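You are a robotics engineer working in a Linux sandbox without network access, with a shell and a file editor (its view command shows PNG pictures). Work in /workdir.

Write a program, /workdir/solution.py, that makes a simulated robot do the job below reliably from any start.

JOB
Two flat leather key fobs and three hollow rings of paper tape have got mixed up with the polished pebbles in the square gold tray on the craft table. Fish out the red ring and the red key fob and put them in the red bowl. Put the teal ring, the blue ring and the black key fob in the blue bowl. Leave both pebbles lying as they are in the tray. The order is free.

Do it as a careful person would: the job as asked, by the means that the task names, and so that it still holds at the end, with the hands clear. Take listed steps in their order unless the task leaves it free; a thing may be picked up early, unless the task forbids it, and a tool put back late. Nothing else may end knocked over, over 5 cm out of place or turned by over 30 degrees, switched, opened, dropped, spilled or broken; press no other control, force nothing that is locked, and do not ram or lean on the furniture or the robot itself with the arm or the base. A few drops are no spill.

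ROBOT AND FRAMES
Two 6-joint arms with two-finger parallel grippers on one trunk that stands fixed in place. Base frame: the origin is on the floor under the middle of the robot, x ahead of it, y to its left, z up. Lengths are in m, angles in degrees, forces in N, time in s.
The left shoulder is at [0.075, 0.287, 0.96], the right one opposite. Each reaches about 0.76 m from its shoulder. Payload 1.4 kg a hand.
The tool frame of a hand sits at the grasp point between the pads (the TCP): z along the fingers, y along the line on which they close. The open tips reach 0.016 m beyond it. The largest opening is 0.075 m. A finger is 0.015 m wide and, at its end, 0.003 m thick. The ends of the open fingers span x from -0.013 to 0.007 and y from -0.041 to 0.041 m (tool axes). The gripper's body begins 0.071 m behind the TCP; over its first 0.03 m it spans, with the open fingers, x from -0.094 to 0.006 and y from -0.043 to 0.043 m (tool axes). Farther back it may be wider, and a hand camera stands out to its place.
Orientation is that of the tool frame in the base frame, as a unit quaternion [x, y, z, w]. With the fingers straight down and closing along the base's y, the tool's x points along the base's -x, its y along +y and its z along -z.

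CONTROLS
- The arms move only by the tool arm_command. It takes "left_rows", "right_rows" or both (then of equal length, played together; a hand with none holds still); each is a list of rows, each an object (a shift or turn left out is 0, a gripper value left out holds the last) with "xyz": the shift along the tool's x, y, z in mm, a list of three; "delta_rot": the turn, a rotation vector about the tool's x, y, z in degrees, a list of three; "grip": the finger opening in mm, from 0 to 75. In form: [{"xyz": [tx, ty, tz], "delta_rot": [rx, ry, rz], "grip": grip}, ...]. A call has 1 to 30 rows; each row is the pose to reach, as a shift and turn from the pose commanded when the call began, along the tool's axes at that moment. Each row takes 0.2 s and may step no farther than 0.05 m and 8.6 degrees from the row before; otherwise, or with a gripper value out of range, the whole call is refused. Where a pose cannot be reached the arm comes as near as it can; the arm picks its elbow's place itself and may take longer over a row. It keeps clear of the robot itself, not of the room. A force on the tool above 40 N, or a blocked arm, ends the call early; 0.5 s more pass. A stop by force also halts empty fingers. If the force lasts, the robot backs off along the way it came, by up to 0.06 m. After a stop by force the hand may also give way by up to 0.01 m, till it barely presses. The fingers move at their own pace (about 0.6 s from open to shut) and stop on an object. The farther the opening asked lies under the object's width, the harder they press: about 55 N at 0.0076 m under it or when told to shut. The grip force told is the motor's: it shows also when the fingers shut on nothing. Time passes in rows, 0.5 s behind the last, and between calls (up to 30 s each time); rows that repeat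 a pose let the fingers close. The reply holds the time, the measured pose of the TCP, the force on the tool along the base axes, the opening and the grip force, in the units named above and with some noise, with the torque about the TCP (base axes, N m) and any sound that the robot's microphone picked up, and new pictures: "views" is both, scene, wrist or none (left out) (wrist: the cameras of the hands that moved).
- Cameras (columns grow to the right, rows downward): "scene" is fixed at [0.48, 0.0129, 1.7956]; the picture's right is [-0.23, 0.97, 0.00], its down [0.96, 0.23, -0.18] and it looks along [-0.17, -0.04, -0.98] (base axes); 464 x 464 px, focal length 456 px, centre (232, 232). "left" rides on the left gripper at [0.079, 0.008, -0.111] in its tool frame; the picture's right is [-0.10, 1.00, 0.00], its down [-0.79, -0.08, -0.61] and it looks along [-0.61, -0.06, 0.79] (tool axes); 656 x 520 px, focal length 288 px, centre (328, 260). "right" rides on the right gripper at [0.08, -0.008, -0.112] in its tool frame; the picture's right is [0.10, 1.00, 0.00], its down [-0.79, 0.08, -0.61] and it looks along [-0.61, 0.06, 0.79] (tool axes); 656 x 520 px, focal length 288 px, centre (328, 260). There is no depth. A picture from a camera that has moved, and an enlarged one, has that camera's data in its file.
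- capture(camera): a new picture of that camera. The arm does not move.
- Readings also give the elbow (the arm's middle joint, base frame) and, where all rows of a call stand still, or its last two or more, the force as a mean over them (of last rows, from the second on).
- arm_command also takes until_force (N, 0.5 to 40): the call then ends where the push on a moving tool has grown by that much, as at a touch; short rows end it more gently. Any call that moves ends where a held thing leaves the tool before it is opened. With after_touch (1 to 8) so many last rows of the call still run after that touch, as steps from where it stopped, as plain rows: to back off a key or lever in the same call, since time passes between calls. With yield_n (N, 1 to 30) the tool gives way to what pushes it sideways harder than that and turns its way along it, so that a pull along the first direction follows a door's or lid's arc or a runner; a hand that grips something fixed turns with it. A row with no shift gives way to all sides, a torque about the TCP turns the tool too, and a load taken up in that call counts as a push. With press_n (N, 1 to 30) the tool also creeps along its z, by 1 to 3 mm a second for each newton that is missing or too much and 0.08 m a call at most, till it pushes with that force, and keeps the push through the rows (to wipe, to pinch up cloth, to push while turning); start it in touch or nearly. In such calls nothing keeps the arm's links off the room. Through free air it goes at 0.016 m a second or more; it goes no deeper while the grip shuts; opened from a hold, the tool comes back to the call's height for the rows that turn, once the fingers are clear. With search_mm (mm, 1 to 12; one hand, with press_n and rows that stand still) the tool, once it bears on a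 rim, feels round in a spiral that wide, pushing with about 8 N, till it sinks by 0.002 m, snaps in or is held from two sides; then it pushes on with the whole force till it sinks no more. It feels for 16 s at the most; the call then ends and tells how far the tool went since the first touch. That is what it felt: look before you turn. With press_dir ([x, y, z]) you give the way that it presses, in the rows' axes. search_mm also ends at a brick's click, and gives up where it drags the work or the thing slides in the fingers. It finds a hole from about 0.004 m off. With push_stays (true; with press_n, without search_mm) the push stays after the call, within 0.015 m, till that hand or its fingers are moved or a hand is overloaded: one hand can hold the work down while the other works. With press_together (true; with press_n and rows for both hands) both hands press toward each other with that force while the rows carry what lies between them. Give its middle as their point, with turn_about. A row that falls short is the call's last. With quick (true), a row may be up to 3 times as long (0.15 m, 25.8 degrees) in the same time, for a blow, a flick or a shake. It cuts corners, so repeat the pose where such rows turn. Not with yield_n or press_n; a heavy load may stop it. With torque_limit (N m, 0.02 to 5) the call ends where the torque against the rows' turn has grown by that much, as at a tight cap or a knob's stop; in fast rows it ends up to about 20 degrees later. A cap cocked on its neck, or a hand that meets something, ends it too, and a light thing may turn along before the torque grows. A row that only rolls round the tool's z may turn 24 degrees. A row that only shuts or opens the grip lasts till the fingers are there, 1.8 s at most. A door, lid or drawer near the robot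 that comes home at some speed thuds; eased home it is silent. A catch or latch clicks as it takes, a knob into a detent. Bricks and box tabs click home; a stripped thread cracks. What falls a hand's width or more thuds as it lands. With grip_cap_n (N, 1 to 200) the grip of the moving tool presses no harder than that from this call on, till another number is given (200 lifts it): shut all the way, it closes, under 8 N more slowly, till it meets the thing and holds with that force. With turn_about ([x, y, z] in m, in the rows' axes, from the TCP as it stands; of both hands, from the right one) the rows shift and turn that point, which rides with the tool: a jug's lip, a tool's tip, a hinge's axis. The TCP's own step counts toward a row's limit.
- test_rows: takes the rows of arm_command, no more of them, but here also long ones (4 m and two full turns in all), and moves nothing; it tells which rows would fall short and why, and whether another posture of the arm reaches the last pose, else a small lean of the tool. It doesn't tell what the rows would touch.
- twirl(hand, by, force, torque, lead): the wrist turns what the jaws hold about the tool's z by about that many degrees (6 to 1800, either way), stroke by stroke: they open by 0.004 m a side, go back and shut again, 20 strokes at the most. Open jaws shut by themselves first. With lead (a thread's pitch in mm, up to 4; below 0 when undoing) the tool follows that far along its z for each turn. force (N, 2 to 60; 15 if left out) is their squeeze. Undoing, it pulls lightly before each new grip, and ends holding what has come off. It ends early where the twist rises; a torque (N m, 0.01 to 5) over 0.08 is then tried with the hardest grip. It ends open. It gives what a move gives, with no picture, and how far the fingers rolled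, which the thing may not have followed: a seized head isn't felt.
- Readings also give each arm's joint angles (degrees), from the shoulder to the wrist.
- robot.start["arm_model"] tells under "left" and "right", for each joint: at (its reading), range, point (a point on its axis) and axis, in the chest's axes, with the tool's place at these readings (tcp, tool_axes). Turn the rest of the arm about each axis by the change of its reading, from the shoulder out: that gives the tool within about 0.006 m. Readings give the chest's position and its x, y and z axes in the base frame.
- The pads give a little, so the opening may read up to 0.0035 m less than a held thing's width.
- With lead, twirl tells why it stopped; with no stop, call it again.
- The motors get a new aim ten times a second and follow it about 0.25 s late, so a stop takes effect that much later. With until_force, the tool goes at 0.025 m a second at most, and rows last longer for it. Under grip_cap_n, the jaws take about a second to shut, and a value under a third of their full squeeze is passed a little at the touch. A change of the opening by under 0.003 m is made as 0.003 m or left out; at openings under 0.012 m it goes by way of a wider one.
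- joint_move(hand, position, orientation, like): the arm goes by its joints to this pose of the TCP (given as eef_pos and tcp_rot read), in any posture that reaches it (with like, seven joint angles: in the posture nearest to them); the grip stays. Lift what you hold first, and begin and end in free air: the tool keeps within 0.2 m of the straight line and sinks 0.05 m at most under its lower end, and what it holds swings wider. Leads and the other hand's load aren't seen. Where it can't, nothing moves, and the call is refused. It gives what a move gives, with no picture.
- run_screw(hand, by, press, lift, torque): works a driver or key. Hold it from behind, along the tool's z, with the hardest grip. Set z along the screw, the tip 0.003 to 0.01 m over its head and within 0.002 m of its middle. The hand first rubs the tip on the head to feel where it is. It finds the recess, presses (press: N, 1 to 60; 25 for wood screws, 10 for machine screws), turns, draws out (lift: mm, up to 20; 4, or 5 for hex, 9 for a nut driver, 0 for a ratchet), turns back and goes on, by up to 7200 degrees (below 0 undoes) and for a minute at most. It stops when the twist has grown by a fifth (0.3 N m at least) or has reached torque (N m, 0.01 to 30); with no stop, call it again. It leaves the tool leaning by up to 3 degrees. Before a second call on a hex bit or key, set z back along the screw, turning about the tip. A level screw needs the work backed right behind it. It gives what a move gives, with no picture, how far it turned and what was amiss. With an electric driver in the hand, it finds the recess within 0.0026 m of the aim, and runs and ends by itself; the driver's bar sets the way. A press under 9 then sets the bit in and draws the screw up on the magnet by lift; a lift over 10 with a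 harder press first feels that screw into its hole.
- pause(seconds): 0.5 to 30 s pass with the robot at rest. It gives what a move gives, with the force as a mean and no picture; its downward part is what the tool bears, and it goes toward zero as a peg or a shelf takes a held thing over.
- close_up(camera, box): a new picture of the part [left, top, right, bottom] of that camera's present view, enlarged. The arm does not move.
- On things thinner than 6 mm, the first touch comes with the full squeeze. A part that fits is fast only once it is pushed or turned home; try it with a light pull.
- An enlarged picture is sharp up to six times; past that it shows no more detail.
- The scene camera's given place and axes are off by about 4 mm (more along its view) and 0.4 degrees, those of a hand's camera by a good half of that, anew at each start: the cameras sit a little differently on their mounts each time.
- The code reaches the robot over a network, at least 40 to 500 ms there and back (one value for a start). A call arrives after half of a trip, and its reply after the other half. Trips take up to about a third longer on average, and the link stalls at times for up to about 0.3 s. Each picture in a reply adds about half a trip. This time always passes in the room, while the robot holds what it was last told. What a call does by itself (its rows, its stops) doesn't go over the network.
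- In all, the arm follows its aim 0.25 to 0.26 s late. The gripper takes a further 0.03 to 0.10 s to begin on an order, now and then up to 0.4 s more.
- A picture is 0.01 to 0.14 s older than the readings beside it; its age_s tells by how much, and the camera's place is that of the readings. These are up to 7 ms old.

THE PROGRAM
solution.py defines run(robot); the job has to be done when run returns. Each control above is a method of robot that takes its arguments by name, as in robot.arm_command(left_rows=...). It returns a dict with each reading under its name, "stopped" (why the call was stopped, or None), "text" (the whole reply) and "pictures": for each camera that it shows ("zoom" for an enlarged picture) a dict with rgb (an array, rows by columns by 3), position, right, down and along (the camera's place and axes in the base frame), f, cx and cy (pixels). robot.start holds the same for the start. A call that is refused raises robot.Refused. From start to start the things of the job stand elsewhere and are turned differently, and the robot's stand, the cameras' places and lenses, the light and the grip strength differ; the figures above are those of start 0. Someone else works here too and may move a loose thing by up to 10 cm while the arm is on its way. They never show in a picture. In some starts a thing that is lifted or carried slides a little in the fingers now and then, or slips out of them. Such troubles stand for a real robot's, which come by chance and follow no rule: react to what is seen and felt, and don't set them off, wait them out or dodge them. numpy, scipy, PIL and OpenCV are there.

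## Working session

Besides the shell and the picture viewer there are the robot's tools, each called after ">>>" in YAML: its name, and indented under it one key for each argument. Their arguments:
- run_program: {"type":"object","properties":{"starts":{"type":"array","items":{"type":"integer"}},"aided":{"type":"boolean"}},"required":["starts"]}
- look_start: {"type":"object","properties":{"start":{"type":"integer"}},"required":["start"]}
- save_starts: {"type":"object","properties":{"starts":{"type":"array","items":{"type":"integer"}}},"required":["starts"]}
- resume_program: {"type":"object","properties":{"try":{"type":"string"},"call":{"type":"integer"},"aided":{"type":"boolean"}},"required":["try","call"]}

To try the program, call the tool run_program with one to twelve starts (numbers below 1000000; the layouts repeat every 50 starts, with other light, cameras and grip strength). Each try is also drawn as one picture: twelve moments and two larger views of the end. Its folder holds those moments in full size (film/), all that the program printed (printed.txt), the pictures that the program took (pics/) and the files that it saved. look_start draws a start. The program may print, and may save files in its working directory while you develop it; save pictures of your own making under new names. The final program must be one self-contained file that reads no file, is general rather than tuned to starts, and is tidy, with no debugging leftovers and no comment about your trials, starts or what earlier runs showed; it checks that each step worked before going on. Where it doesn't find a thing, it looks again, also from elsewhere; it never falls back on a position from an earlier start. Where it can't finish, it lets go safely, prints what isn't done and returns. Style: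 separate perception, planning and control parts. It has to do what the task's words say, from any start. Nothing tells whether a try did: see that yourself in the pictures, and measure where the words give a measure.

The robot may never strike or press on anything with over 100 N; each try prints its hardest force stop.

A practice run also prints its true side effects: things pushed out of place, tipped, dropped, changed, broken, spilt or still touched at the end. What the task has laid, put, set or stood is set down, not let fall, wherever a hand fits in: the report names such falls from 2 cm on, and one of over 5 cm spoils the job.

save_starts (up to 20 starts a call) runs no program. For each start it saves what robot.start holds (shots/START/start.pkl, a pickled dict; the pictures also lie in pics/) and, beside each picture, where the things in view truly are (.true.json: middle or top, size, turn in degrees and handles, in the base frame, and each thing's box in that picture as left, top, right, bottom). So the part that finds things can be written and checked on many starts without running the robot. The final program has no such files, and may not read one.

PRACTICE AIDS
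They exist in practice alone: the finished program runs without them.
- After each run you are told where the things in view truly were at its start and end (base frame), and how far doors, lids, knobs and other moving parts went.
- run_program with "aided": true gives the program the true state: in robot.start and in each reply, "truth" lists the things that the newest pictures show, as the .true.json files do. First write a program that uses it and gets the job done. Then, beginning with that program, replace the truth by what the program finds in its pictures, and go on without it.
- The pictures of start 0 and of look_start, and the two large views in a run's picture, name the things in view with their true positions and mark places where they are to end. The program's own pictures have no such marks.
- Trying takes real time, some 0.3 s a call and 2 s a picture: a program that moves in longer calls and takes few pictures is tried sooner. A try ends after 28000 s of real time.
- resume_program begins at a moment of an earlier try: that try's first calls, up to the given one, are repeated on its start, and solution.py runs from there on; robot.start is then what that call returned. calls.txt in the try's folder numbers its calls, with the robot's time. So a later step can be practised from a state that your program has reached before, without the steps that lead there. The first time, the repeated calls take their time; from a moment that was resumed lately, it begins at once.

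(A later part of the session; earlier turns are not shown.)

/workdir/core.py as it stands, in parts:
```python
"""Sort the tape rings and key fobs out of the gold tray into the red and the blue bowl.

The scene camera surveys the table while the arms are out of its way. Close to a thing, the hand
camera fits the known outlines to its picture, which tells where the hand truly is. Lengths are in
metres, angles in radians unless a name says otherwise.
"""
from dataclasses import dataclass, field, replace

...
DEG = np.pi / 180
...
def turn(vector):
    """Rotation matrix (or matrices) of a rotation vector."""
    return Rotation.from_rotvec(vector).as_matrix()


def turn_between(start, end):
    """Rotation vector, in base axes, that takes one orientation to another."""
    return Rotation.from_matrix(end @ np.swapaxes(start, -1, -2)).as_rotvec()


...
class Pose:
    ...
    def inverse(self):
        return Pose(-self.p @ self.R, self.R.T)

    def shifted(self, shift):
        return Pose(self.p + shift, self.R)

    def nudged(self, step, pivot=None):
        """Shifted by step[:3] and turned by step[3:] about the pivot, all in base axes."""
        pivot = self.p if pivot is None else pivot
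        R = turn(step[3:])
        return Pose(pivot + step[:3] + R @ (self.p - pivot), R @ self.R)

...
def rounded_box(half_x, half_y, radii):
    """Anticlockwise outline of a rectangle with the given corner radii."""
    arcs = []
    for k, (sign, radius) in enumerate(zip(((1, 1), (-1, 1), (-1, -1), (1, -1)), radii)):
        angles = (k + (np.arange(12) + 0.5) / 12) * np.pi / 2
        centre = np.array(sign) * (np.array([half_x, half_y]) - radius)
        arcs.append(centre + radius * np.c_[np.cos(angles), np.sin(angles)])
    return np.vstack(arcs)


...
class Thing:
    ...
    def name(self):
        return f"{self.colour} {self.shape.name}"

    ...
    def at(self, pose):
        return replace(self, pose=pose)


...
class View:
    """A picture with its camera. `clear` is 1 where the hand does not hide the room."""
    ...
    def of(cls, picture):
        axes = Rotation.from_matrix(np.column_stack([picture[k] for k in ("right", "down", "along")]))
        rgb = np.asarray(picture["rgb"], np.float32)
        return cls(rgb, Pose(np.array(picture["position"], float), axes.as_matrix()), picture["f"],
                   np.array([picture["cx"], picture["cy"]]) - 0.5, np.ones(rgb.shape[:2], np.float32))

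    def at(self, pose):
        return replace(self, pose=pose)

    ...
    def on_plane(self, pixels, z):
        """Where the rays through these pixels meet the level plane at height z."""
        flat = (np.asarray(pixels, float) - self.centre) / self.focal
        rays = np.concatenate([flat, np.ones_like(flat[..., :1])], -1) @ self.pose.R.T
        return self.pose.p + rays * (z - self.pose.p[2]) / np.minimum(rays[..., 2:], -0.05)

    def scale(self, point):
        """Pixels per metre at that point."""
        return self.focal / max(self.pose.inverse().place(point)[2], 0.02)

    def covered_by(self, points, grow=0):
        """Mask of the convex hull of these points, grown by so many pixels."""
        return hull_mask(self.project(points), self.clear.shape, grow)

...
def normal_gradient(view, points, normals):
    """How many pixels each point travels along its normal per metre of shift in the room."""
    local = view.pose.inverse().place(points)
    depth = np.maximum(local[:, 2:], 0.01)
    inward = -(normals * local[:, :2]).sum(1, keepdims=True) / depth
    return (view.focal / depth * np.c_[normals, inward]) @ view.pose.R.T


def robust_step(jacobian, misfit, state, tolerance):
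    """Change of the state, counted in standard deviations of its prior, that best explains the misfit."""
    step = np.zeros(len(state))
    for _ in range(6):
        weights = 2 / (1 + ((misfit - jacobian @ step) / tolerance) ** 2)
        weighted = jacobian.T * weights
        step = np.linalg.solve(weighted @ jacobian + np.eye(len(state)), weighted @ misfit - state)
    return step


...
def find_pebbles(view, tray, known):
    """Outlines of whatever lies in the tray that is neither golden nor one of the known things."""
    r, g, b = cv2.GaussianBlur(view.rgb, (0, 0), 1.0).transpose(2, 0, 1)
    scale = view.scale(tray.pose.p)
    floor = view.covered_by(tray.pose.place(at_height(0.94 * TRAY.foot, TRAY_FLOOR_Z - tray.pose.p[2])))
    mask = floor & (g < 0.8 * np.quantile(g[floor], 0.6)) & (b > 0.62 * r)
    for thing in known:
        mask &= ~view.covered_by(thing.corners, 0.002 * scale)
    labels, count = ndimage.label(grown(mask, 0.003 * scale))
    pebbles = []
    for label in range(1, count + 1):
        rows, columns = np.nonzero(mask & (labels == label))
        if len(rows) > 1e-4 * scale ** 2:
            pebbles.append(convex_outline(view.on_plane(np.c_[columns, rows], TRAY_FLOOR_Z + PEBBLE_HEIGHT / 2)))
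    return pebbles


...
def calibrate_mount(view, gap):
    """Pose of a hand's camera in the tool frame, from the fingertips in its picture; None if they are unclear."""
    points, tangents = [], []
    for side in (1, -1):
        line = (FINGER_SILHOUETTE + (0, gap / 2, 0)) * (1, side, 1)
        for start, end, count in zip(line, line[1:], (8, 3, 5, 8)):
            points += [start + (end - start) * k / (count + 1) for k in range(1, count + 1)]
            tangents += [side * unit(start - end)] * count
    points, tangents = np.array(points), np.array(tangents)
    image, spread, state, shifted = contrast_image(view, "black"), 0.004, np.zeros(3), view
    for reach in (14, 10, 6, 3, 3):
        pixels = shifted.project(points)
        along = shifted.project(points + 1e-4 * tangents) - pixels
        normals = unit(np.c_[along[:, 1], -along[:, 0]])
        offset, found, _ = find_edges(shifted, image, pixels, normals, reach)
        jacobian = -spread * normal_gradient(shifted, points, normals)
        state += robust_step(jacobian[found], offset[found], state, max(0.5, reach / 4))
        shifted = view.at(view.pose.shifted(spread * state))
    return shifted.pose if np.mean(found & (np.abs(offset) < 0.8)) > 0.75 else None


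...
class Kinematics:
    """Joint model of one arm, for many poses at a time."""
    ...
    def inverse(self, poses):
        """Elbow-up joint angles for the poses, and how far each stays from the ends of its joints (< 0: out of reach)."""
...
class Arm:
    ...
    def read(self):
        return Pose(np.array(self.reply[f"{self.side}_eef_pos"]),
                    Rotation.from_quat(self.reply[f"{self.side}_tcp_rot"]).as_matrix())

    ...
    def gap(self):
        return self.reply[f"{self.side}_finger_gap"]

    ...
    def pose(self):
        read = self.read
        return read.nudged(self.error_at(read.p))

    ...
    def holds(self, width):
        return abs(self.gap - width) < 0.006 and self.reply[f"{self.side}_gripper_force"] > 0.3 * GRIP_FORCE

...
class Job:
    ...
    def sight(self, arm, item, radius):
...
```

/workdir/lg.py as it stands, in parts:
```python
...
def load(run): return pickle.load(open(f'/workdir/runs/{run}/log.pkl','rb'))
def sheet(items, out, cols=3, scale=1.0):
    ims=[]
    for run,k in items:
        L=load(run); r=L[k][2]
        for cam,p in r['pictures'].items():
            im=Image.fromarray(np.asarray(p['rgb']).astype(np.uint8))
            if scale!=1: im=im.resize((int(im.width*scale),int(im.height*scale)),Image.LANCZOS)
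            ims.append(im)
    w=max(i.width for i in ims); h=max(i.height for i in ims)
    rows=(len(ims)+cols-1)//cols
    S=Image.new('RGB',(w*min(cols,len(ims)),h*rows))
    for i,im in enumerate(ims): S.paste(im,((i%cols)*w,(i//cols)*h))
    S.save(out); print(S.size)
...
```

```bash
cd /workdir && cat > jtrace.py <<'EOF'
import sys; from lg import *; from core import *
np.set_printoptions(suppress=True, linewidth=220, precision=2)
def jt(run, side):
    L=load(run); K=Kinematics(L[0][2],side)
    def rd(r): return Pose(np.array(r[side+'_eef_pos']), Rotation.from_quat(r[side+'_tcp_rot']).as_matrix())
    cmd=rd(L[0][2]); out=[]
    for k,(n,kw,r) in enumerate(L):
        rows=kw.get(side+'_rows')
        if not rows: continue
        last=rows[-1]; old=cmd
        cmd=cmd@Pose(np.array(last['xyz'])/1e3, turn(np.radians(last['delta_rot'])))
        now=rd(r)
        q,_=K.inverse([old,cmd,now]); out.append((k,len(rows),(q[1]-q[0])/DEG,(q[1]-q[2])/DEG,q[2]/DEG))
        if r['stopped']: cmd=now
    return out
if __name__=='__main__':
    a,b=int(sys.argv[3]),int(sys.argv[4])
    for k,n,dq,e,q in jt(sys.argv[1],sys.argv[2]):
        if a<=k<=b: print(k,n,'dqcmd',dq,'  cmd-read',e)
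EOF
python3 jtrace.py 004_start2 left 115 131; echo; python3 jtrace.py 004_start19 right 31 50
python3 - <<'EOF'
import sys; sys.path.insert(0,'/workdir')
from jtrace import *
try:
    import matplotlib; matplotlib.use('Agg'); import matplotlib.pyplot as plt
    print('mpl ok')
except Exception as e: print(e)
EOF
```

```text
115 25 dqcmd [ 89.21  52.72 -57.29 -11.38   0.23  -0.32]   cmd-read [ 0.    1.16 -1.19  0.3   0.27 -0.05]
116 1 dqcmd [0. 0. 0. 0. 0. 0.]   cmd-read [-0.01  1.33 -1.49  0.54  0.23 -0.05]
117 2 dqcmd [ 0.27  0.69  0.5  -0.58  0.54  0.01]   cmd-read [ 0.33  1.08 -0.79  0.38  0.65  0.  ]
118 2 dqcmd [ 0.32  1.11 -0.85  0.4   0.65  0.06]   cmd-read [ 0.17  0.77 -0.3  -0.23  0.26 -0.03]
119 3 dqcmd [ 0.   -0.1   6.33 -6.23  0.    0.  ]   cmd-read [ 0.19  0.47  0.4  -0.59  0.39  0.08]
120 1 dqcmd [0. 0. 0. 0. 0. 0.]   cmd-read [ 0.19  0.5   0.3  -0.52  0.38  0.08]
121 3 dqcmd [ 0.23 -0.36  4.2  -4.01  0.27  0.2 ]   cmd-read [ 0.33  0.46 -0.01 -0.28  0.48  0.21]
122 2 dqcmd [-0.   -0.72  0.97 -0.74 -0.19  0.14]   cmd-read [ 0.28 -0.21 -0.51  0.29  0.32  0.31]
123 2 dqcmd [-0.04 -0.63 -0.56  0.59 -0.16  0.1 ]   cmd-read [ 0.25 -1.01 -0.49  0.09  0.19  0.48]
124 2 dqcmd [-0.03 -0.77 -0.03 -0.18 -0.13  0.17]   cmd-read [ 0.18 -1.2   0.23 -0.47  0.13  0.2 ]
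125 3 dqcmd [ 0.    0.23  1.16 -1.39  0.    0.  ]   cmd-read [ 0.15 -0.86  0.37 -0.23  0.09  0.21]
126 1 dqcmd [0. 0. 0. 0. 0. 0.]   cmd-read [ 0.16 -0.48 -0.38 -0.12  0.06  0.19]
127 2 dqcmd [0. 0. 0. 0. 0. 0.]   cmd-read [ 0.16 -0.53 -0.27 -0.19  0.06  0.18]
128 6 dqcmd [  0.09  -0.03 -13.58  13.18   0.12   0.27]   cmd-read [ 0.29 -0.53 -0.91  0.45  0.23  0.15]
129 14 dqcmd [-33.79 -24.4   41.19 -10.44   0.6    5.92]   cmd-read [-0.01 -0.9   0.48 -0.42  0.12  0.37]
130 1 dqcmd [0. 0. 0. 0. 0. 0.]   cmd-read [-0.01 -0.9   0.48 -0.42  0.12  0.37]
131 11 dqcmd [-56.23 -27.84  16.96  22.34  -1.24  -6.58]   cmd-read [-0.06 -0.46  0.22  0.39 -0.5  -0.56]

31 25 dqcmd [ 82.98  58.11 -56.83 -28.64   7.26  11.79]   cmd-read [ 0.1   1.18 -1.51  0.31  0.37  0.48]
32 1 dqcmd [0. 0. 0. 0. 0. 0.]   cmd-read [ 0.1   1.18 -1.49  0.28  0.37  0.48]
33 2 dqcmd [-0.1   0.59  1.8  -2.55 -0.08 -0.55]   cmd-read [-0.01  0.67  0.32 -0.33  0.21  0.01]
34 2 dqcmd [-0.02  0.77  0.13 -0.2   0.2   0.03]   cmd-read [ 0.06  0.72 -0.18 -0.07  0.42  0.04]
35 3 dqcmd [ 0.    0.73  4.77 -5.5   0.    0.  ]   cmd-read [ 0.05  0.41  0.28 -0.39  0.35  0.02]
36 2 dqcmd [ 0.05 -0.46  0.34 -0.24  0.1  -0.01]   cmd-read [ 0.18  0.09 -0.14  0.15  0.52 -0.03]
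37 2 dqcmd [ 0.13 -0.31 -0.43  0.55  0.18 -0.05]   cmd-read [ 0.15 -0.24  0.03 -0.27  0.66 -0.14]
38 2 dqcmd [-0.03 -0.33  0.16 -0.42  0.12 -0.12]   cmd-read [ 0.17 -0.55 -0.21  0.18  0.38 -0.16]
39 2 dqcmd [ 0.03 -0.3  -0.28  0.48 -0.26  0.  ]   cmd-read [ 0.05 -0.69 -0.72  0.61  0.12 -0.18]
40 1 dqcmd [0. 0. 0. 0. 0. 0.]   cmd-read [ 0.04 -0.7  -0.67  0.58  0.11 -0.19]
41 3 dqcmd [-0.03  0.15  3.03 -3.34 -0.17 -0.05]   cmd-read [ 0.02 -0.5   0.32 -0.49 -0.03 -0.21]
42 2 dqcmd [-0.15  0.11  0.43 -0.62 -0.41 -0.04]   cmd-read [ 0.02 -0.44 -0.3   0.11 -0.01 -0.1 ]
43 2 dqcmd [ 0.01  0.06 -0.61  0.59  0.02  0.1 ]   cmd-read [ 0.06 -0.32 -0.54  0.13 -0.04  0.03]
44 3 dqcmd [-0.    0.36  0.92 -1.29 -0.   -0.  ]   cmd-read [ 0.06 -0.09  0.54 -0.52 -0.02  0.1 ]
45 1 dqcmd [0. 0. 0. 0. 0. 0.]   cmd-read [ 0.06 -0.12  0.33 -0.42  0.02  0.06]
46 2 dqcmd [0. 0. 0. 0. 0. 0.]   cmd-read [ 0.06 -0.12  0.33 -0.42  0.02  0.06]
47 6 dqcmd [ -0.04  -1.4  -11.13  12.11  -0.03  -0.16]   cmd-read [ 0.08 -0.8  -0.87  0.67  0.   -0.2 ]
48 2 dqcmd [ 0.06 -0.59 -0.15  0.37 -0.01 -0.11]   cmd-read [ 0.03 -1.06  0.26 -0.07 -0.05 -0.11]
49 14 dqcmd [-29.01 -49.55  76.02 -26.85 -10.76 -15.51]   cmd-read [-0.37 -0.71  0.49 -0.47 -0.64 -0.35]
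50 1 dqcmd [0. 0. 0. 0. 0. 0.]   cmd-read [-0.37 -0.71  0.44 -0.43 -0.61 -0.24]
No module named 'matplotlib'
```

```bash
cd /workdir && cat > t5.py <<'EOF'
import sys; from lg import *; import core; from core import *
np.set_printoptions(suppress=True, linewidth=220, precision=1)
import inspect
src=inspect.getsource(calibrate_mount).replace("return shifted.pose if np.mean(found & (np.abs(offset) < 0.8)) > 0.75 else None","return shifted.pose, np.mean(found & (np.abs(offset) < 0.8)), np.median(offset[found])")
exec(src, core.__dict__)
for run in sys.argv[1:]:
    L=load(run)
    for side in ('right','left'):
        for k,(n,kw,r) in enumerate(L):
            if side in (r.get('pictures') or {}):
                rd=Pose(np.array(r[side+'_eef_pos']), Rotation.from_quat(r[side+'_tcp_rot']).as_matrix())
                v=View.of(r['pictures'][side]); v=v.at(rd.inverse()@v.pose)
                m,q,o=core.calibrate_mount(v,r[side+'_finger_gap'])
                print(run,side,k,'gap %.4f'%r[side+'_finger_gap'],'F',r[side+'_gripper_force'],(m.p-v.pose.p)*1e3,'%.2f'%q, 'nom',v.pose.p*1e3)
EOF
python3 t5.py 004_start19 004_start2
```

```text
004_start19 right 0 gap 0.0750 F 0.1 [-1.6 -0.6 -1.7] 0.88 nom [  80.    -9.  -112.4]
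004_start19 right 7 gap 0.0580 F 0.1 [-1.9 -1.9 -1. ] 0.65 nom [  80.2   -7.6 -113. ]
004_start19 right 12 gap 0.0580 F 0.1 [-2.3 -2.2 -1. ] 0.83 nom [  80.4   -7.4 -112.9]
004_start19 right 23 gap 0.0393 F 11.1 [-1.4 -0.7 -1.1] 0.88 nom [  79.7   -9.2 -112.6]
004_start19 right 32 gap 0.0612 F 0.0 [-1.9 -0.9 -0.8] 1.00 nom [  80.1   -8.6 -112.9]
004_start19 right 40 gap 0.0612 F 0.1 [-1.4 -0.4 -0.9] 0.94 nom [  79.6   -9.2 -112.8]
004_start19 right 50 gap 0.0403 F 5.2 [-1.6 -0.6 -0.6] 0.75 nom [  79.8   -9.1 -112.5]
004_start19 left 0 gap 0.0750 F 0.0 [ 0.3 -1.2  0.7] 1.00 nom [  80.7    7.2 -111.9]
004_start19 left 57 gap 0.0580 F 0.0 [ 1.9 -0.8  0.6] 0.75 nom [  79.     6.8 -111.6]
004_start19 left 63 gap 0.0580 F 0.1 [ 1.7 -0.7  0.6] 0.85 nom [  79.2    6.7 -111.7]
004_start19 left 76 gap 0.0395 F 7.0 [-0.8 -3.   0.8] 0.29 nom [  79.7    9.2 -111.8]
004_start19 left 86 gap 0.0515 F 0.1 [ 1.5 -2.7  0.9] 0.27 nom [  79.4    8.8 -111.8]
004_start19 left 92 gap 0.0615 F 0.0 [ 0.6 -0.9  1.2] 1.00 nom [  80.3    6.9 -112.4]
004_start19 left 97 gap 0.0615 F 0.1 [ 0.8 -0.8  1.1] 0.94 nom [  80.3    7.  -112.1]
004_start19 left 108 gap 0.0405 F 5.9 [ 0.  -1.3  2.8] 0.65 nom [  80.6    7.1 -112.3]
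004_start19 left 121 gap 0.0525 F 0.0 [ 0.5 -1.5  1.8] 0.96 nom [  80.4    7.3 -112.8]
004_start19 left 127 gap 0.0615 F 0.2 [ 0.7 -0.7  1.1] 0.94 nom [  80.1    6.8 -112.1]
004_start19 left 132 gap 0.0615 F 0.1 [ 0.7 -0.8  0.9] 0.92 nom [  80.3    7.1 -111.9]
004_start19 left 140 gap 0.0420 F 4.9 [ 0.5 -1.4  3.1] 0.25 nom [  80.4    7.5 -112.2]
004_start2 right 0 gap 0.0750 F 0.1 [ 0.8 -1.3 -3.7] 1.00 nom [  80.5   -8.7 -112.4]
004_start2 right 6 gap 0.0580 F 0.2 [ 0.5 -3.4 -3.3] 0.85 nom [  80.7   -6.7 -113. ]
004_start2 right 13 gap 0.0580 F 0.0 [ 0.4 -3.3 -3.6] 0.90 nom [  80.5   -7.  -112.9]
004_start2 right 25 gap 0.0395 F 6.6 [-9.7  1.5  6.9] 0.12 nom [  80.    -8.9 -112.7]
004_start2 right 37 gap 0.0515 F 0.1 [ 1.2 -1.  -2.7] 0.38 nom [  79.8   -9.  -112.8]
004_start2 right 42 gap 0.0614 F 0.0 [ 0.4 -1.9 -2.8] 1.00 nom [  80.4   -8.5 -113.1]
004_start2 right 46 gap 0.0614 F 0.1 [ 0.6 -2.1 -2.7] 0.94 nom [  80.4   -8.1 -113.2]
004_start2 right 54 gap 0.0406 F 6.6 [ 1.2 -1.  -2.9] 0.54 nom [  79.9   -9.2 -112.8]
004_start2 left 0 gap 0.0750 F 0.1 [-0.2 -0.9 -1.1] 0.94 nom [  80.6    8.2 -111.7]
004_start2 left 62 gap 0.0580 F 0.0 [ 0.7  0.9 -0.6] 0.79 nom [  79.6    6.3 -111.8]
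004_start2 left 66 gap 0.0580 F 0.1 [ 0.9  0.6 -0.5] 0.60 nom [  79.4    6.6 -112.1]
004_start2 left 75 gap 0.0394 F 10.9 [-0.5  0.   0.2] 0.88 nom [  81.     7.3 -112.2]
004_start2 left 83 gap 0.0613 F 0.0 [ 0.1 -0.2 -0.1] 1.00 nom [  80.3    7.3 -112.6]
004_start2 left 90 gap 0.0613 F 0.1 [ 0.1  0.1 -0.3] 0.92 nom [  80.6    7.1 -112.3]
004_start2 left 100 gap 0.0407 F 8.2 [-0.4 -0.1  0.7] 0.62 nom [  80.8    7.6 -112.4]
004_start2 left 111 gap 0.0526 F 0.0 [-0.3 -0.1 -0. ] 1.00 nom [  80.7    7.3 -112.2]
004_start2 left 116 gap 0.0616 F 0.2 [-0.   0.2 -0.3] 1.00 nom [  80.4    7.2 -112.2]
004_start2 left 120 gap 0.0616 F 0.1 [ 0.   0.3 -0.3] 0.92 nom [  80.5    6.9 -112.1]
004_start2 left 130 gap 0.0434 F 6.8 [-0.6 -0.5 -0.3] 0.42 nom [  80.7    7.7 -112.3]
```

```bash
cd /workdir && mkdir -p old && cp -r src old/v1 && cat > src/a_head.py <<'EOF'
"""Sort the tape rings and key fobs out of the gold tray into the red and the blue bowl.

The scene camera surveys the table while the arms are out of its way. Close to a thing, the hand's
camera fits the known outlines to its picture, which tells where the hand truly is. Each thing is
taken, carried low and set down; the next survey checks the result. Lengths are in metres, angles in
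radians.
"""
from dataclasses import dataclass, field, replace

import cv2
import numpy as np
from scipy import ndimage
from scipy.spatial.transform import Rotation

UP = np.array([0.0, 0.0, 1.0])
DEG = np.pi / 180


# ======================================================================================
# Geometry, and the shapes of the things and of the hand
# ======================================================================================

def turn(vector):
    """Rotation matrix (or matrices) of a rotation vector."""
    return Rotation.from_rotvec(vector).as_matrix()


def turn_between(start, end):
    """Rotation vector, in base axes, that takes one orientation to another."""
    return Rotation.from_matrix(end @ np.swapaxes(start, -1, -2)).as_rotvec()


def unit(vector):
    return vector / np.maximum(np.linalg.norm(vector, axis=-1, keepdims=True), 1e-12)


def heading(angle):
    return np.array([np.cos(angle), np.sin(angle), 0.0])


def apart(a, b):
    """Level distance between two points."""
    return float(np.linalg.norm(a[:2] - b[:2]))


@dataclass(frozen=True, eq=False)
class Pose:
    p: np.ndarray
    R: np.ndarray

    def __matmul__(self, other):
        return Pose(self.place(other.p), self.R @ other.R)

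    def place(self, points):
        return np.asarray(points) @ self.R.T + self.p

    def inverse(self):
        return Pose(-self.p @ self.R, self.R.T)

    def shifted(self, shift):
        return Pose(self.p + shift, self.R)

    def nudged(self, step, pivot=None):
        """Shifted by step[:3] and turned by step[3:] about the pivot, all in base axes."""
        pivot = self.p if pivot is None else pivot
        R = turn(step[3:])
        return Pose(pivot + step[:3] + R @ (self.p - pivot), R @ self.R)

    def step_to(self, other):
        return np.r_[other.p - self.p, turn_between(self.R, other.R)]


def rounded_box(half_x, half_y, radii):
    """Anticlockwise outline of a rectangle with the given corner radii."""
    arcs = []
    for k, (sign, radius) in enumerate(zip(((1, 1), (-1, 1), (-1, -1), (1, -1)), radii)):
        angles = (k + (np.arange(12) + 0.5) / 12) * np.pi / 2
        centre = np.array(sign) * (np.array([half_x, half_y]) - radius)
        arcs.append(centre + radius * np.c_[np.cos(angles), np.sin(angles)])
    return np.vstack(arcs)


def circle(radius):
    return rounded_box(radius, radius, [radius] * 4)


def at_height(outline, *heights):
    return np.vstack([np.c_[outline, np.full(len(outline), z)] for z in heights])


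def convex_outline(points):
    """Anticlockwise outline of the points as seen from above."""
    return cv2.convexHull(np.ascontiguousarray(points[:, :2], np.float32))[:, 0].astype(float)


@dataclass(frozen=True, eq=False)
class Shape:
    """A thing's form in its own frame, whose origin is at half height."""
    name: str
    corners: np.ndarray  # their convex hull is its outline; of a bowl or tray, the rim
    core: np.ndarray     # points at which its colour shows from any side
    symmetry: float      # turn about its z after which it looks nearly the same; 0 for round things


TABLE_Z = 0.80
WORK_AREA = np.array([0.48, 0.0, TABLE_Z])

FOB_THICKNESS = 0.0035
FOB_OUTLINE = rounded_box(0.030, 0.020, (0.008, 0.016, 0.016, 0.008))
FOB = Shape("key fob", at_height(FOB_OUTLINE, FOB_THICKNESS / 2, -FOB_THICKNESS / 2),
            at_height(np.vstack([0.8 * FOB_OUTLINE, 0.4 * FOB_OUTLINE[::2]]), 0.0), np.pi)

RING_RADIUS, RING_BORE, RING_HEIGHT = 0.0218, 0.0148, 0.016
RING = Shape("ring", at_height(circle(RING_RADIUS), RING_HEIGHT / 2, -RING_HEIGHT / 2),
             at_height(circle((RING_RADIUS + RING_BORE) / 2), 0.0), 0.0)

BOWL_RADIUS, BOWL_FLOOR_RADIUS = 0.0595, 0.047
BOWL_FLOOR_Z, BOWL_RIM_Z = TABLE_Z + 0.005, TABLE_Z + 0.0405
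BOWL = Shape("bowl", at_height(circle(BOWL_RADIUS), 0.0), at_height(circle(0.9 * BOWL_RADIUS), 0.0), 0.0)

TRAY_HALF, TRAY_FLOOR_HALF = 0.135, 0.126
TRAY_FLOOR_Z, TRAY_RIM_Z = TABLE_Z + 0.004, TABLE_Z + 0.045
TRAY_OUTLINE = rounded_box(TRAY_HALF, TRAY_HALF, [0.003] * 4)
TRAY = Shape("tray", at_height(TRAY_OUTLINE, 0.0), at_height(rounded_box(0.115, 0.115, [0.05] * 4), 0.0), np.pi / 2)

PEBBLE_HEIGHT = 0.019


@dataclass(frozen=True, eq=False)
class Thing:
    shape: Shape
    colour: str
    pose: Pose

    @classmethod
    def lying(cls, shape, colour, point, level):
        """Level, over the point, with its lowest corner at this height."""
        return cls(shape, colour, Pose(np.r_[point[:2], level - shape.corners[:, 2].min()], np.eye(3)))

    @property
    def name(self):
        return f"{self.colour} {self.shape.name}"

    @property
    def corners(self):
        return self.pose.place(self.shape.corners)

    @property
    def bottom(self):
        return self.corners[:, 2].min()

    @property
    def tilt(self):
        return np.arccos(min(abs(self.pose.R[2, 2]), 1.0))

    def at(self, pose):
        return replace(self, pose=pose)

    def turned(self, R):
        """In another orientation, resting at the same height."""
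        thing = self.at(Pose(self.pose.p, R))
        return thing.at(thing.pose.shifted((self.bottom - thing.bottom) * UP))

    def levelled(self):
        return self.turned(turn(np.arctan2(self.pose.R[1, 0], self.pose.R[0, 0]) * UP))


# A finger in tool axes, level by level from its end: z, least x, greatest x, thickness.
FINGER_LEVELS = np.array([
    (0.016, -0.005, 0.007, 0.003), (0.006, -0.014, 0.007, 0.0045), (-0.004, -0.023, 0.007, 0.0062),
    (-0.014, -0.032, 0.007, 0.009), (-0.024, -0.042, 0.008, 0.012), (-0.035, -0.055, 0.008, 0.017),
    (-0.045, -0.075, 0.010, 0.024), (-0.056, -0.094, 0.010, 0.031)])
# The end of a finger as the hand's camera sees it; y counts from the pad.
FINGER_SILHOUETTE = np.array([(5.7, 6.2, -4.6), (5.9, 2.45, 15.3), (4.95, 0.1, 15.4), (-4.8, 0.0, 15.0),
                              (-18.7, 0.0, 0.1)]) / 1000
TIP_CORNER = np.array([0.0065, 0.0, 0.016])
CAMERA_CENTRE = np.array([0.085, 0.0, -0.118])
CAMERA_RADIUS = 0.026
FULL_GAP = 0.075


def finger_points(gap, side):
    """Points on the finger at +y (side 1) or -y (side -1), in tool axes, eight for each level."""
    return np.array([(x, side * (gap / 2 + y), z) for z, back, front, thickness in FINGER_LEVELS
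                     for x in np.linspace(back, front, 4) for y in (0.0, thickness)])
EOF
sed -i 's/"""A thing.s form in its own frame, whose origin is at half height."""/"""A thing'"'"'s form in its own frame."""/' src/a_head.py
cat > src/b_perception.py <<'EOF'


# ======================================================================================
# Perception
# ======================================================================================

# How freely a fit may move something: standard deviations of shift (x, y, z) and turn (x, y, z).
FIXED = np.zeros(6)
SURVEYED = np.array([0.0006, 0.0006, 0, 0, 0, 1 * DEG])
SLIDING = np.array([0.02, 0.02, 0, 0, 0, 15 * DEG])
TUMBLED = np.array([0.004, 0.004, 0.004, 15 * DEG, 15 * DEG, 15 * DEG])
IN_THE_FINGERS = np.array([0.003, 0.0003, 0.003, 1 * DEG, 10 * DEG, 1 * DEG])

SEEN = 0.6        # quality from which a thing counts as found
WELL_SEEN = 0.85  # quality beyond which no better fit is sought
OUTLINE_POINTS = 64


@dataclass(frozen=True, eq=False)
class View:
    """A picture with its camera. `clear` is 1 where nothing known hides the room."""
    rgb: np.ndarray
    pose: Pose
    focal: float
    centre: np.ndarray
    clear: np.ndarray

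    @classmethod
    def of(cls, picture):
        axes = Rotation.from_matrix(np.column_stack([picture[k] for k in ("right", "down", "along")]))
        rgb = np.asarray(picture["rgb"], np.float32)
        return cls(rgb, Pose(np.array(picture["position"], float), axes.as_matrix()), picture["f"],
                   np.array([picture["cx"], picture["cy"]]) - 0.5, np.ones(rgb.shape[:2], np.float32))

    def at(self, pose):
        return replace(self, pose=pose)

    def project(self, points):
        local = self.pose.inverse().place(points)
        return self.centre + self.focal * local[..., :2] / np.maximum(local[..., 2:], 0.01)

    def on_plane(self, pixels, z):
        """Where the rays through these pixels meet the level plane at height z."""
        flat = (np.asarray(pixels, float) - self.centre) / self.focal
        rays = np.concatenate([flat, np.ones_like(flat[..., :1])], -1) @ self.pose.R.T
        return self.pose.p + rays * (z - self.pose.p[2]) / np.minimum(rays[..., 2:], -0.05)

    def scale(self, point):
        """Pixels per metre at that point."""
        return self.focal / max(self.pose.inverse().place(point)[2], 0.05)

    def covered_by(self, points, grow=0):
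        """Mask of the convex hull of these points, grown by so many pixels."""
        mask = np.zeros(self.clear.shape, np.uint8)
        pixels = np.round(np.clip(self.project(points), -9000, 9000)).astype(np.int32)
        return grown(cv2.fillConvexPoly(mask, cv2.convexHull(pixels), 1), grow)

    def without(self, *bodies, grow=5):
        clear = self.clear.copy()
        for points in bodies:
            clear[self.covered_by(points, grow)] = 0
        return replace(self, clear=clear)

    def rest_on(self, thing, level):
        """The thing moved along the line of sight till its lowest corner is at this height."""
        z = thing.pose.p[2] + level - thing.bottom
        return thing.at(Pose(self.on_plane(self.project(thing.pose.p), z), thing.pose.R))


def grown(mask, pixels):
    width = 2 * int(round(pixels)) + 1
    return cv2.dilate(mask.astype(np.uint8), cv2.getStructuringElement(cv2.MORPH_ELLIPSE, (width, width))) > 0


def sample(image, pixels):
    """Values of the image at rows of pixel positions; 0 outside it."""
    pixels = np.atleast_3d(pixels.T).T.astype(np.float32) if pixels.ndim == 2 else pixels.astype(np.float32)
    return cv2.remap(image, pixels[..., 0], pixels[..., 1], cv2.INTER_LINEAR)


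# ---- colours and edges

def colour_mask(view, colour):
    r, g, b = cv2.GaussianBlur(view.rgb, (0, 0), 0.7).transpose(2, 0, 1) + 1
    if colour == "red":
        return (r > 1.9 * g) & (r > 1.9 * b)
    if colour == "blue":
        return (b > 1.2 * g) & (b > 1.3 * r)
    if colour == "teal":
        return (g > 1.3 * r) & (b > 1.15 * r) & (b < 1.2 * g)
    if colour == "black":
        most, least = np.maximum(np.maximum(r, g), b), np.minimum(np.minimum(r, g), b)
        return (most < 0.55 * np.quantile(r, 0.75)) & (most < 1.5 * least + 8)
    wood = (r > g) & (g > 1.15 * b)  # gold is yellower and brighter than the table
    return (g / r > np.median((g / r)[wood]) + 0.05) & (g > np.median(g[wood])) & (g > 0.95 * b)


def feature_image(view, colour):
    """Three channels: where the colour is, and the direction of edges as cosine and sine of twice their angle."""
    smooth = cv2.GaussianBlur(view.rgb, (0, 0), 1.2)
    dx, dy = (cv2.Sobel(smooth, -1, *order) / 8 for order in ((1, 0), (0, 1)))
    xx, yy, xy = (dx * dx).sum(2), (dy * dy).sum(2), (dx * dy).sum(2)
    strength = xx + yy + 4.0 ** 2
    image = np.dstack([colour_mask(view, colour), (xx - yy) / strength, 2 * xy / strength]) * view.clear[..., None]
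    return cv2.GaussianBlur(image.astype(np.float32), (0, 0), 1.0)


def contrast_image(view, colour):
    """A first channel that mostly rises from a thing to its background, and others that may change either way."""
    r, g, b = view.rgb.transpose(2, 0, 1)
    if colour == "gold":
        return np.dstack([b + r - 2 * g, 0 * r])
    return np.dstack([np.minimum(r, g), 0.6 * view.rgb])


def find_edges(view, image, pixels, normals, reach):
    """Steepest edge of a contrast image along each normal. Gives (offset in pixels, edge found, spot in sight)."""
    steps = np.arange(-reach - 2, reach + 2.1, 0.5)
    spots = pixels[:, None] + steps[None, :, None] * normals[:, None]
    clear = sample(view.clear, spots)
    slopes = ndimage.gaussian_filter1d(sample(image, spots), 1.5, axis=1, order=1)
    slope = slopes[..., 0] + np.linalg.norm(slopes[..., 1:], axis=2)
    slope[ndimage.minimum_filter1d(clear, 7, axis=1) < 0.99] = 0
    peak = slope[:, 4:-4].argmax(1) + 4
    before, top, after = (slope[np.arange(len(peak)), peak + k] for k in (-1, 0, 1))
    in_sight = clear[:, len(steps) // 2] > 0.99
    found = in_sight & (top > 2) & (top >= before) & (top >= after)
    offset = steps[peak] + 0.25 * np.clip((before - after) / np.minimum(before - 2 * top + after, -1e-6), -2, 2)
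    return offset, found, in_sight


# ---- fitting known shapes

def outline_of(view, thing, corners, count):
    """Evenly spread points round these corners of the thing as seen, and their outward normals in the picture."""
    pixels = view.project(thing.pose.place(corners))
    starts = cv2.convexHull(pixels.astype(np.float32), returnPoints=False).ravel()
    ends = np.roll(starts, -1)
    sides = pixels[ends] - pixels[starts]
    lengths = np.linalg.norm(sides, axis=1)
    bounds = np.r_[0, np.cumsum(lengths)]
    along = (np.arange(count) + 0.5) / count * bounds[-1]
    side = np.clip(np.searchsorted(bounds, along) - 1, 0, len(starts) - 1)
    share = ((along - bounds[side]) / np.maximum(lengths[side], 1e-9))[:, None]
    points = corners[starts[side]] * (1 - share) + corners[ends[side]] * share
    return thing.pose.place(points), unit(np.c_[sides[side, 1], -sides[side, 0]])


def model_edges(view, thing, with_hole=True):
    """Points on the edges that the thing shows, outline first, and their normals in the picture."""
    points, normals = outline_of(view, thing, thing.shape.corners, OUTLINE_POINTS)
    facing = thing.pose.R[:, 2] @ unit(view.pose.p - thing.pose.p)
    if thing.shape is RING and with_hole and abs(facing) > 0.3:
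        hole, outward = outline_of(view, thing, at_height(circle(RING_BORE), np.sign(facing) * RING_HEIGHT / 2), 40)
        return np.vstack([points, hole]), np.vstack([normals, -outward])
    return points, normals


def normal_gradient(view, points, normals):
    """How many pixels each point travels along its normal per metre of shift in the room."""
    local = view.pose.inverse().place(points)
    depth = np.maximum(local[:, 2:], 0.01)
    inward = -(normals * local[:, :2]).sum(1, keepdims=True) / depth
    return (view.focal / depth * np.c_[normals, inward]) @ view.pose.R.T


def robust_step(jacobian, misfit, state, tolerance):
    """Change of the state, counted in standard deviations of its prior, that best explains the misfit."""
    step = np.zeros(len(state))
    for _ in range(6):
        weights = 2 / (1 + ((misfit - jacobian @ step) / tolerance) ** 2)
        weighted = jacobian.T * weights
        step = np.linalg.solve(weighted @ jacobian + np.eye(len(state)), weighted @ misfit - state)
    return step


@dataclass
class Fit:
    view: View
    things: list
    support: list  # for each thing, the share of its edges in sight that the picture shows
    sight: list    # for each thing, the share of its edges that is in sight


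def fit_outlines(view, things, freedoms, camera_freedom=FIXED, pivot=None, reaches=(8, 5, 4, 3, 3)):
    """Move the things and the camera, each within its freedom, till their edges lie on those of the picture."""
    pivot = view.pose.p if pivot is None else pivot
    images = [contrast_image(view, thing.colour) for thing in things]
    spread = np.concatenate([camera_freedom, *freedoms, [0.3]])  # the last is a common offset of all edges
    state = np.zeros(len(spread))
    fit = Fit(view, things, [], [])
    for reach in reaches:
        blocks, misfits, fit.support, fit.sight = [], [], [], []
        for k, (thing, image) in enumerate(zip(fit.things, images)):
            points, normals = model_edges(fit.view, thing, with_hole=reach <= 4)
            offset, found, in_sight = find_edges(fit.view, image, fit.view.project(points), normals, reach)
            offset -= state[-1] * spread[-1]
            gradient = normal_gradient(fit.view, points, normals)
            block = np.zeros((len(points), len(spread)))
            block[:, :6] = -np.c_[gradient, np.cross(points - pivot, gradient)]
            block[:, 6 * k + 6:6 * k + 12] = np.c_[gradient, np.cross(points - thing.pose.p, gradient)]
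            block[:, -1] = 1
            blocks.append(block[found] * spread)
            misfits.append(offset[found])
            fit.support.append((found & (np.abs(offset) < 1.5)).sum() / max(in_sight.sum(), 0.4 * len(points)))
            fit.sight.append(in_sight.mean())
        state += robust_step(np.vstack(blocks), np.concatenate(misfits), state, max(0.5, reach / 5))
        steps = (state * spread)[:-1].reshape(-1, 6)
        fit.view = view.at(view.pose.nudged(steps[0], pivot))
        fit.things = [thing.at(thing.pose.nudged(step)) for thing, step in zip(things, steps[1:])]
    return fit


# ---- searching

def best_match(view, thing, features, around, radius):
    """Slide the thing over the picture within a radius of a point. Gives (score, the thing where it fits best)."""
    region = view.covered_by(around + at_height(circle(radius), 0.0))
    if not region.any():
        return -1.0, thing
    points, normals = model_edges(view, thing)
    middle = view.project(thing.pose.p)
    edge, core = view.project(points) - middle, view.project(thing.pose.place(thing.shape.core)) - middle
    beyond = (edge + normals * max(0.004 * view.scale(thing.pose.p), 2))[:OUTLINE_POINTS]
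    half = int(np.abs(np.vstack([beyond, edge, core])).max()) + 2
    if half > 400:
        return -1.0, thing
    template = np.zeros((2 * half + 1, 2 * half + 1, 3), np.float32)
    nx, ny = normals.T
    for channel, spots, weights in ((0, core, 1.0), (0, beyond, -0.5), (1, edge, nx * nx - ny * ny), (2, edge, 2 * nx * ny)):
        columns, rows = np.round(spots + half).astype(int).T
        np.add.at(template, (rows, columns, channel), weights / len(spots))
    left, top, width, height = cv2.boundingRect(region.astype(np.uint8))
    padded = cv2.copyMakeBorder(features, half, half, half, half, cv2.BORDER_CONSTANT)
    score = cv2.matchTemplate(padded[top:top + height + 2 * half, left:left + width + 2 * half], template, cv2.TM_CCORR)
    score[~region[top:top + height, left:left + width]] = -1
    row, column = np.unravel_index(score.argmax(), score.shape)
    return float(score[row, column]), thing.at(Pose(view.on_plane((left + column, top + row), thing.pose.p[2]), thing.pose.R))


def orientations(shape, tilted):
    """The orientations in which to seek a shape: either the level ones or the tilted ones."""
    spins = [turn(yaw * UP) for yaw in np.arange(0, max(shape.symmetry, 0.01), 15 * DEG)]
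    if not tilted:
        return spins
    tilts, count = ((20, 40, 60, 80, 90), 12) if shape is RING else ((25, 45, 65), 6)
    return [turn(tilt * DEG * heading(2 * np.pi * k / count)) @ spin
            for tilt in tilts for k in range(count) for spin in spins]


def refine(view, thing, features, freedom):
    """Fit a roughly placed thing to the picture, a fob either way round. Gives (quality up to 1, thing)."""
    reach = max(4, round(0.004 * view.scale(thing.pose.p)))
    flips = (0, np.pi) if thing.shape is FOB else (0,)
    fits = [fit_outlines(view, [thing.turned(thing.pose.R @ turn(flip * UP))], [freedom], reaches=(reach, reach, 4, 3, 3))
            for flip in flips]
    fit = max(fits, key=lambda option: option.support[0])
    core = view.project(fit.things[0].pose.place(thing.shape.core))[None]
    coloured = sample(features, core)[..., 0].sum() / max(sample(view.clear, core).sum(), 1)
    return min(fit.support[0], 1.3 * coloured), fit.things[0]


def find(view, guess, radius, tilted=False):
    """Search for a thing that rests as high as the guess, within a radius of it. Gives (quality, thing)."""
    features = feature_image(view, guess.colour)
    matches = [best_match(view, guess.turned(R), features, guess.pose.p, radius)
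               for R in orientations(guess.shape, tilted)]
    matches.sort(key=lambda match: -match[0])
    fits = [refine(view, best_match(view, thing, features, thing.pose.p, 0.012)[1], features,
                   TUMBLED if tilted else SLIDING) for _, thing in matches[:8 if tilted else 2]]
    return max(fits, key=lambda fit: fit[0])


def find_anyhow(view, guess, radius):
    """Like find, for a thing that may lie level or not."""
    quality, thing = find(view, guess, radius)
    if quality < WELL_SEEN:
        tilted_quality, tilted_thing = find(view, guess, radius, tilted=True)
        if tilted_quality > quality + 0.1:
            return tilted_quality, tilted_thing
    return quality, thing


def find_pebbles(view, tray, known):
    """Outlines of whatever lies in the tray that is neither golden nor one of the known things."""
    r, g, b = cv2.GaussianBlur(view.rgb, (0, 0), 1.0).transpose(2, 0, 1)
    scale = view.scale(tray.pose.p)
    floor = view.covered_by(tray.pose.place(at_height(0.88 * TRAY_OUTLINE, TRAY_FLOOR_Z - TRAY_RIM_Z))) & (view.clear > 0)
    if not floor.any():
        return []
    mask = floor & (g < 0.8 * np.quantile(g[floor], 0.6)) & (b > 0.62 * r)
    for thing in known:
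        mask &= ~view.covered_by(thing.corners, 0.002 * scale)
    labels, count = ndimage.label(grown(mask, 0.003 * scale))
    pebbles = []
    for label in range(1, count + 1):
        rows, columns = np.nonzero(mask & (labels == label))
        if len(rows) > 1e-4 * scale ** 2:
            pebbles.append(convex_outline(view.on_plane(np.c_[columns, rows], TRAY_FLOOR_Z + PEBBLE_HEIGHT / 2)))
    return pebbles


# ---- the hand's camera

def calibrate_mount(view, gap):
    """Pose of a hand's camera in the tool frame, from the fingertips in its picture. Gives (quality, pose)."""
    points, tangents = [], []
    for side in (1, -1):
        line = (FINGER_SILHOUETTE + (0, gap / 2, 0)) * (1, side, 1)
        for start, end, count in zip(line, line[1:], (8, 3, 5, 8)):
            points += [start + (end - start) * k / (count + 1) for k in range(1, count + 1)]
            tangents += [side * unit(start - end)] * count
    points, tangents = np.array(points), np.array(tangents)
    image, spread, state, shifted = contrast_image(view, "black"), 0.004, np.zeros(3), view
    for reach in (14, 10, 6, 3, 3):
        pixels = shifted.project(points)
        along = shifted.project(points + 1e-4 * tangents) - pixels
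        normals = unit(np.c_[along[:, 1], -along[:, 0]])
        offset, found, _ = find_edges(shifted, image, pixels, normals, reach)
        jacobian = -spread * normal_gradient(shifted, points, normals)
        state += robust_step(jacobian[found], offset[found], state, max(0.5, reach / 4))
        shifted = view.at(view.pose.shifted(spread * state))
    return np.mean(found & (np.abs(offset) < 0.8)), shifted.pose
EOF
python3 - <<'EOF'
import re
s=open('/workdir/src/b_perception.py').read()
s=s.replace('''    pixels = np.atleast_3d(pixels.T).T.astype(np.float32) if pixels.ndim == 2 else pixels.astype(np.float32)
''','''    pixels = pixels.astype(np.float32)
''')
open('/workdir/src/b_perception.py','w').write(s)
EOF
cat src/a_head.py src/b_perception.py > perc.py
cat > t6.py <<'EOF'
import sys,time,json; from lg import *; from perc import *
np.set_printoptions(suppress=True, linewidth=220, precision=3)
# bowls and tray in overviews; items in tray zooms and bowl zooms
for run in ('004_start0','004_start2','004_start19'):
    L=load(run)
    ks=[k for k,(n,kw,r) in enumerate(L) if n=='capture']
    for k in (ks[0],ks[-1]):
        v=View.of(L[k][2]['pictures']['scene']); z=View.of(L[k+1][2]['pictures']['zoom'])
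        t=time.time(); out=[]
        for c in ('red','blue'):
            q,b=find(v,Thing.lying(BOWL,c,WORK_AREA,BOWL_RIM_Z),0.55); out.append(f"{c} bowl {q:.2f} {b.pose.p[:2]}")
        q,tr=find(v,Thing.lying(TRAY,'gold',WORK_AREA,TRAY_RIM_Z),0.3)
        f=fit_outlines(z,[tr],[SLIDING]); tr=f.things[0]
        out.append(f"tray {q:.2f} {f.support[0]:.2f} {tr.pose.p[:2]}")
        for s,c in ((RING,'red'),(RING,'teal'),(RING,'blue'),(FOB,'red'),(FOB,'black')):
            q,i=find(z,Thing.lying(s,c,tr.pose.p,TRAY_FLOOR_Z),0.18); out.append(f"{i.name} {q:.2f} {(i.pose.p-tr.pose.p)[:2]}")
        print(run,k,'%.1fs'%(time.time()-t),' | '.join(out))
    for k,c in ((len(L)-2,'red'),(len(L)-1,'blue')):
        z=View.of(L[k][2]['pictures']['zoom']); p=z.on_plane((232,232),BOWL_RIM_Z)
        # reduce to the scale of a wide zoom
        sc=0.08/0.19; rgb=cv2.resize(z.rgb,None,fx=sc,fy=sc,interpolation=cv2.INTER_AREA)
        z=View(rgb,z.pose,z.focal*sc,(z.centre+.5)*sc-.5,np.ones(rgb.shape[:2],np.float32))
        q,b=find(z,Thing.lying(BOWL,c,p,BOWL_RIM_Z),0.03); out=[f"{c} bowl {q:.2f}"]
        for s,cc in ((RING,'red'),(RING,'teal'),(RING,'blue'),(FOB,'red'),(FOB,'black')):
            for tl in (False,True):
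                q,i=find(z,Thing.lying(s,cc,p,BOWL_FLOOR_Z),0.06,tl)
                if q>0.2: out.append(f"{i.name}{'*' if tl else ''} {q:.2f} {(i.pose.p-b.pose.p)[:2]} t{i.tilt/DEG:.0f}")
        print('   ',' | '.join(out))
EOF
python3 t6.py
```

```text
004_start0 3 2.1s red bowl 0.95 [ 0.354 -0.29 ] | blue bowl 0.92 [0.488 0.24 ] | tray 1.00 1.00 [ 0.42  -0.004] | red ring 1.00 [ 0.05  -0.049] | teal ring 1.00 [0.05  0.055] | blue ring 0.91 [-0.065  0.   ] | red key fob 1.00 [-0.02  -0.065] | black key fob 1.00 [-0.02   0.065]
004_start0 154 2.2s red bowl 0.95 [ 0.354 -0.286] | blue bowl 0.94 [0.488 0.24 ] | tray 1.00 1.00 [ 0.421 -0.004] | red ring 0.00 [0.081 0.005] | teal ring 0.00 [0.081 0.005] | blue ring 0.00 [0.081 0.005] | red key fob 0.00 [0.106 0.005] | black key fob 0.38 [-0.163 -0.089]
    red bowl 0.78 | red ring 0.78 [0.005 0.   ] t0 | red ring* 0.92 [ 0.004 -0.001] t16 | red key fob 0.77 [-0.001  0.001] t0 | red key fob* 0.78 [0.    0.004] t4
    blue bowl 0.91 | teal ring 0.65 [ 0.027 -0.004] t0 | teal ring* 0.78 [ 0.026 -0.003] t13 | blue ring 0.25 [-0.006  0.027] t0 | blue ring* 0.61 [ 0.03 -0.04] t83 | black key fob 0.89 [-0.004 -0.019] t0 | black key fob* 0.89 [-0.004 -0.021] t29
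004_start2 3 1.8s red bowl 0.88 [ 0.506 -0.353] | blue bowl 0.92 [0.499 0.25 ] | tray 0.98 0.87 [ 0.522 -0.043] | red ring 0.92 [ 0.05  -0.049] | teal ring 0.89 [0.049 0.056] | blue ring 0.83 [-0.066 -0.   ] | red key fob 1.00 [-0.02  -0.065] | black key fob 1.00 [-0.021  0.065]
004_start2 134 1.8s red bowl 0.91 [ 0.506 -0.353] | blue bowl 0.92 [0.499 0.25 ] | tray 0.95 0.94 [ 0.522 -0.043] | red ring 0.00 [0.079 0.005] | teal ring 0.00 [0.079 0.005] | blue ring 0.00 [0.079 0.005] | red key fob 0.00 [ 0.182 -0.007] | black key fob 0.38 [ 0.076 -0.001]
    red bowl 0.89 | red ring 0.35 [-0.009 -0.   ] t0 | red ring* 0.62 [ 0.05 -0.  ] t60 | red key fob 0.94 [ 0.    -0.002] t0 | red key fob* 0.69 [-0.05   0.022] t67
    blue bowl 0.88 | teal ring 0.70 [ 0.025 -0.001] t0 | teal ring* 0.88 [ 0.027 -0.001] t27 | blue ring* 0.67 [ 0.046 -0.024] t83
004_start19 4 1.9s red bowl 0.95 [ 0.457 -0.282] | blue bowl 0.94 [0.589 0.371] | tray 1.00 1.00 [0.533 0.044] | red ring 0.88 [ 0.05 -0.05] | teal ring 0.92 [0.051 0.056] | blue ring 0.88 [-0.066  0.   ] | red key fob 1.00 [-0.02  -0.065] | black key fob 1.00 [-0.02   0.066]
004_start19 144 2.0s red bowl 0.95 [ 0.457 -0.282] | blue bowl 0.95 [0.589 0.371] | tray 1.00 1.00 [0.533 0.044] | red ring 0.00 [ 0.011 -0.002] | teal ring 0.00 [ 0.011 -0.002] | blue ring 0.00 [ 0.011 -0.002] | red key fob 0.00 [ 0.099 -0.114] | black key fob 0.38 [0.076 0.005]
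    red bowl 0.94 | red ring* 0.61 [ 0.044 -0.027] t84 | red key fob 0.31 [ 0.043 -0.023] t0 | red key fob* 0.62 [0.05  0.014] t69
    blue bowl 0.80 | teal ring 0.78 [0.029 0.006] t0 | teal ring* 0.78 [0.026 0.003] t8 | blue ring 0.22 [0.012 0.051] t0 | blue ring* 0.64 [ 0.021 -0.04 ] t81 | black key fob 0.83 [ 0.002 -0.   ] t0 | black key fob* 0.84 [-0.002 -0.007] t56
```

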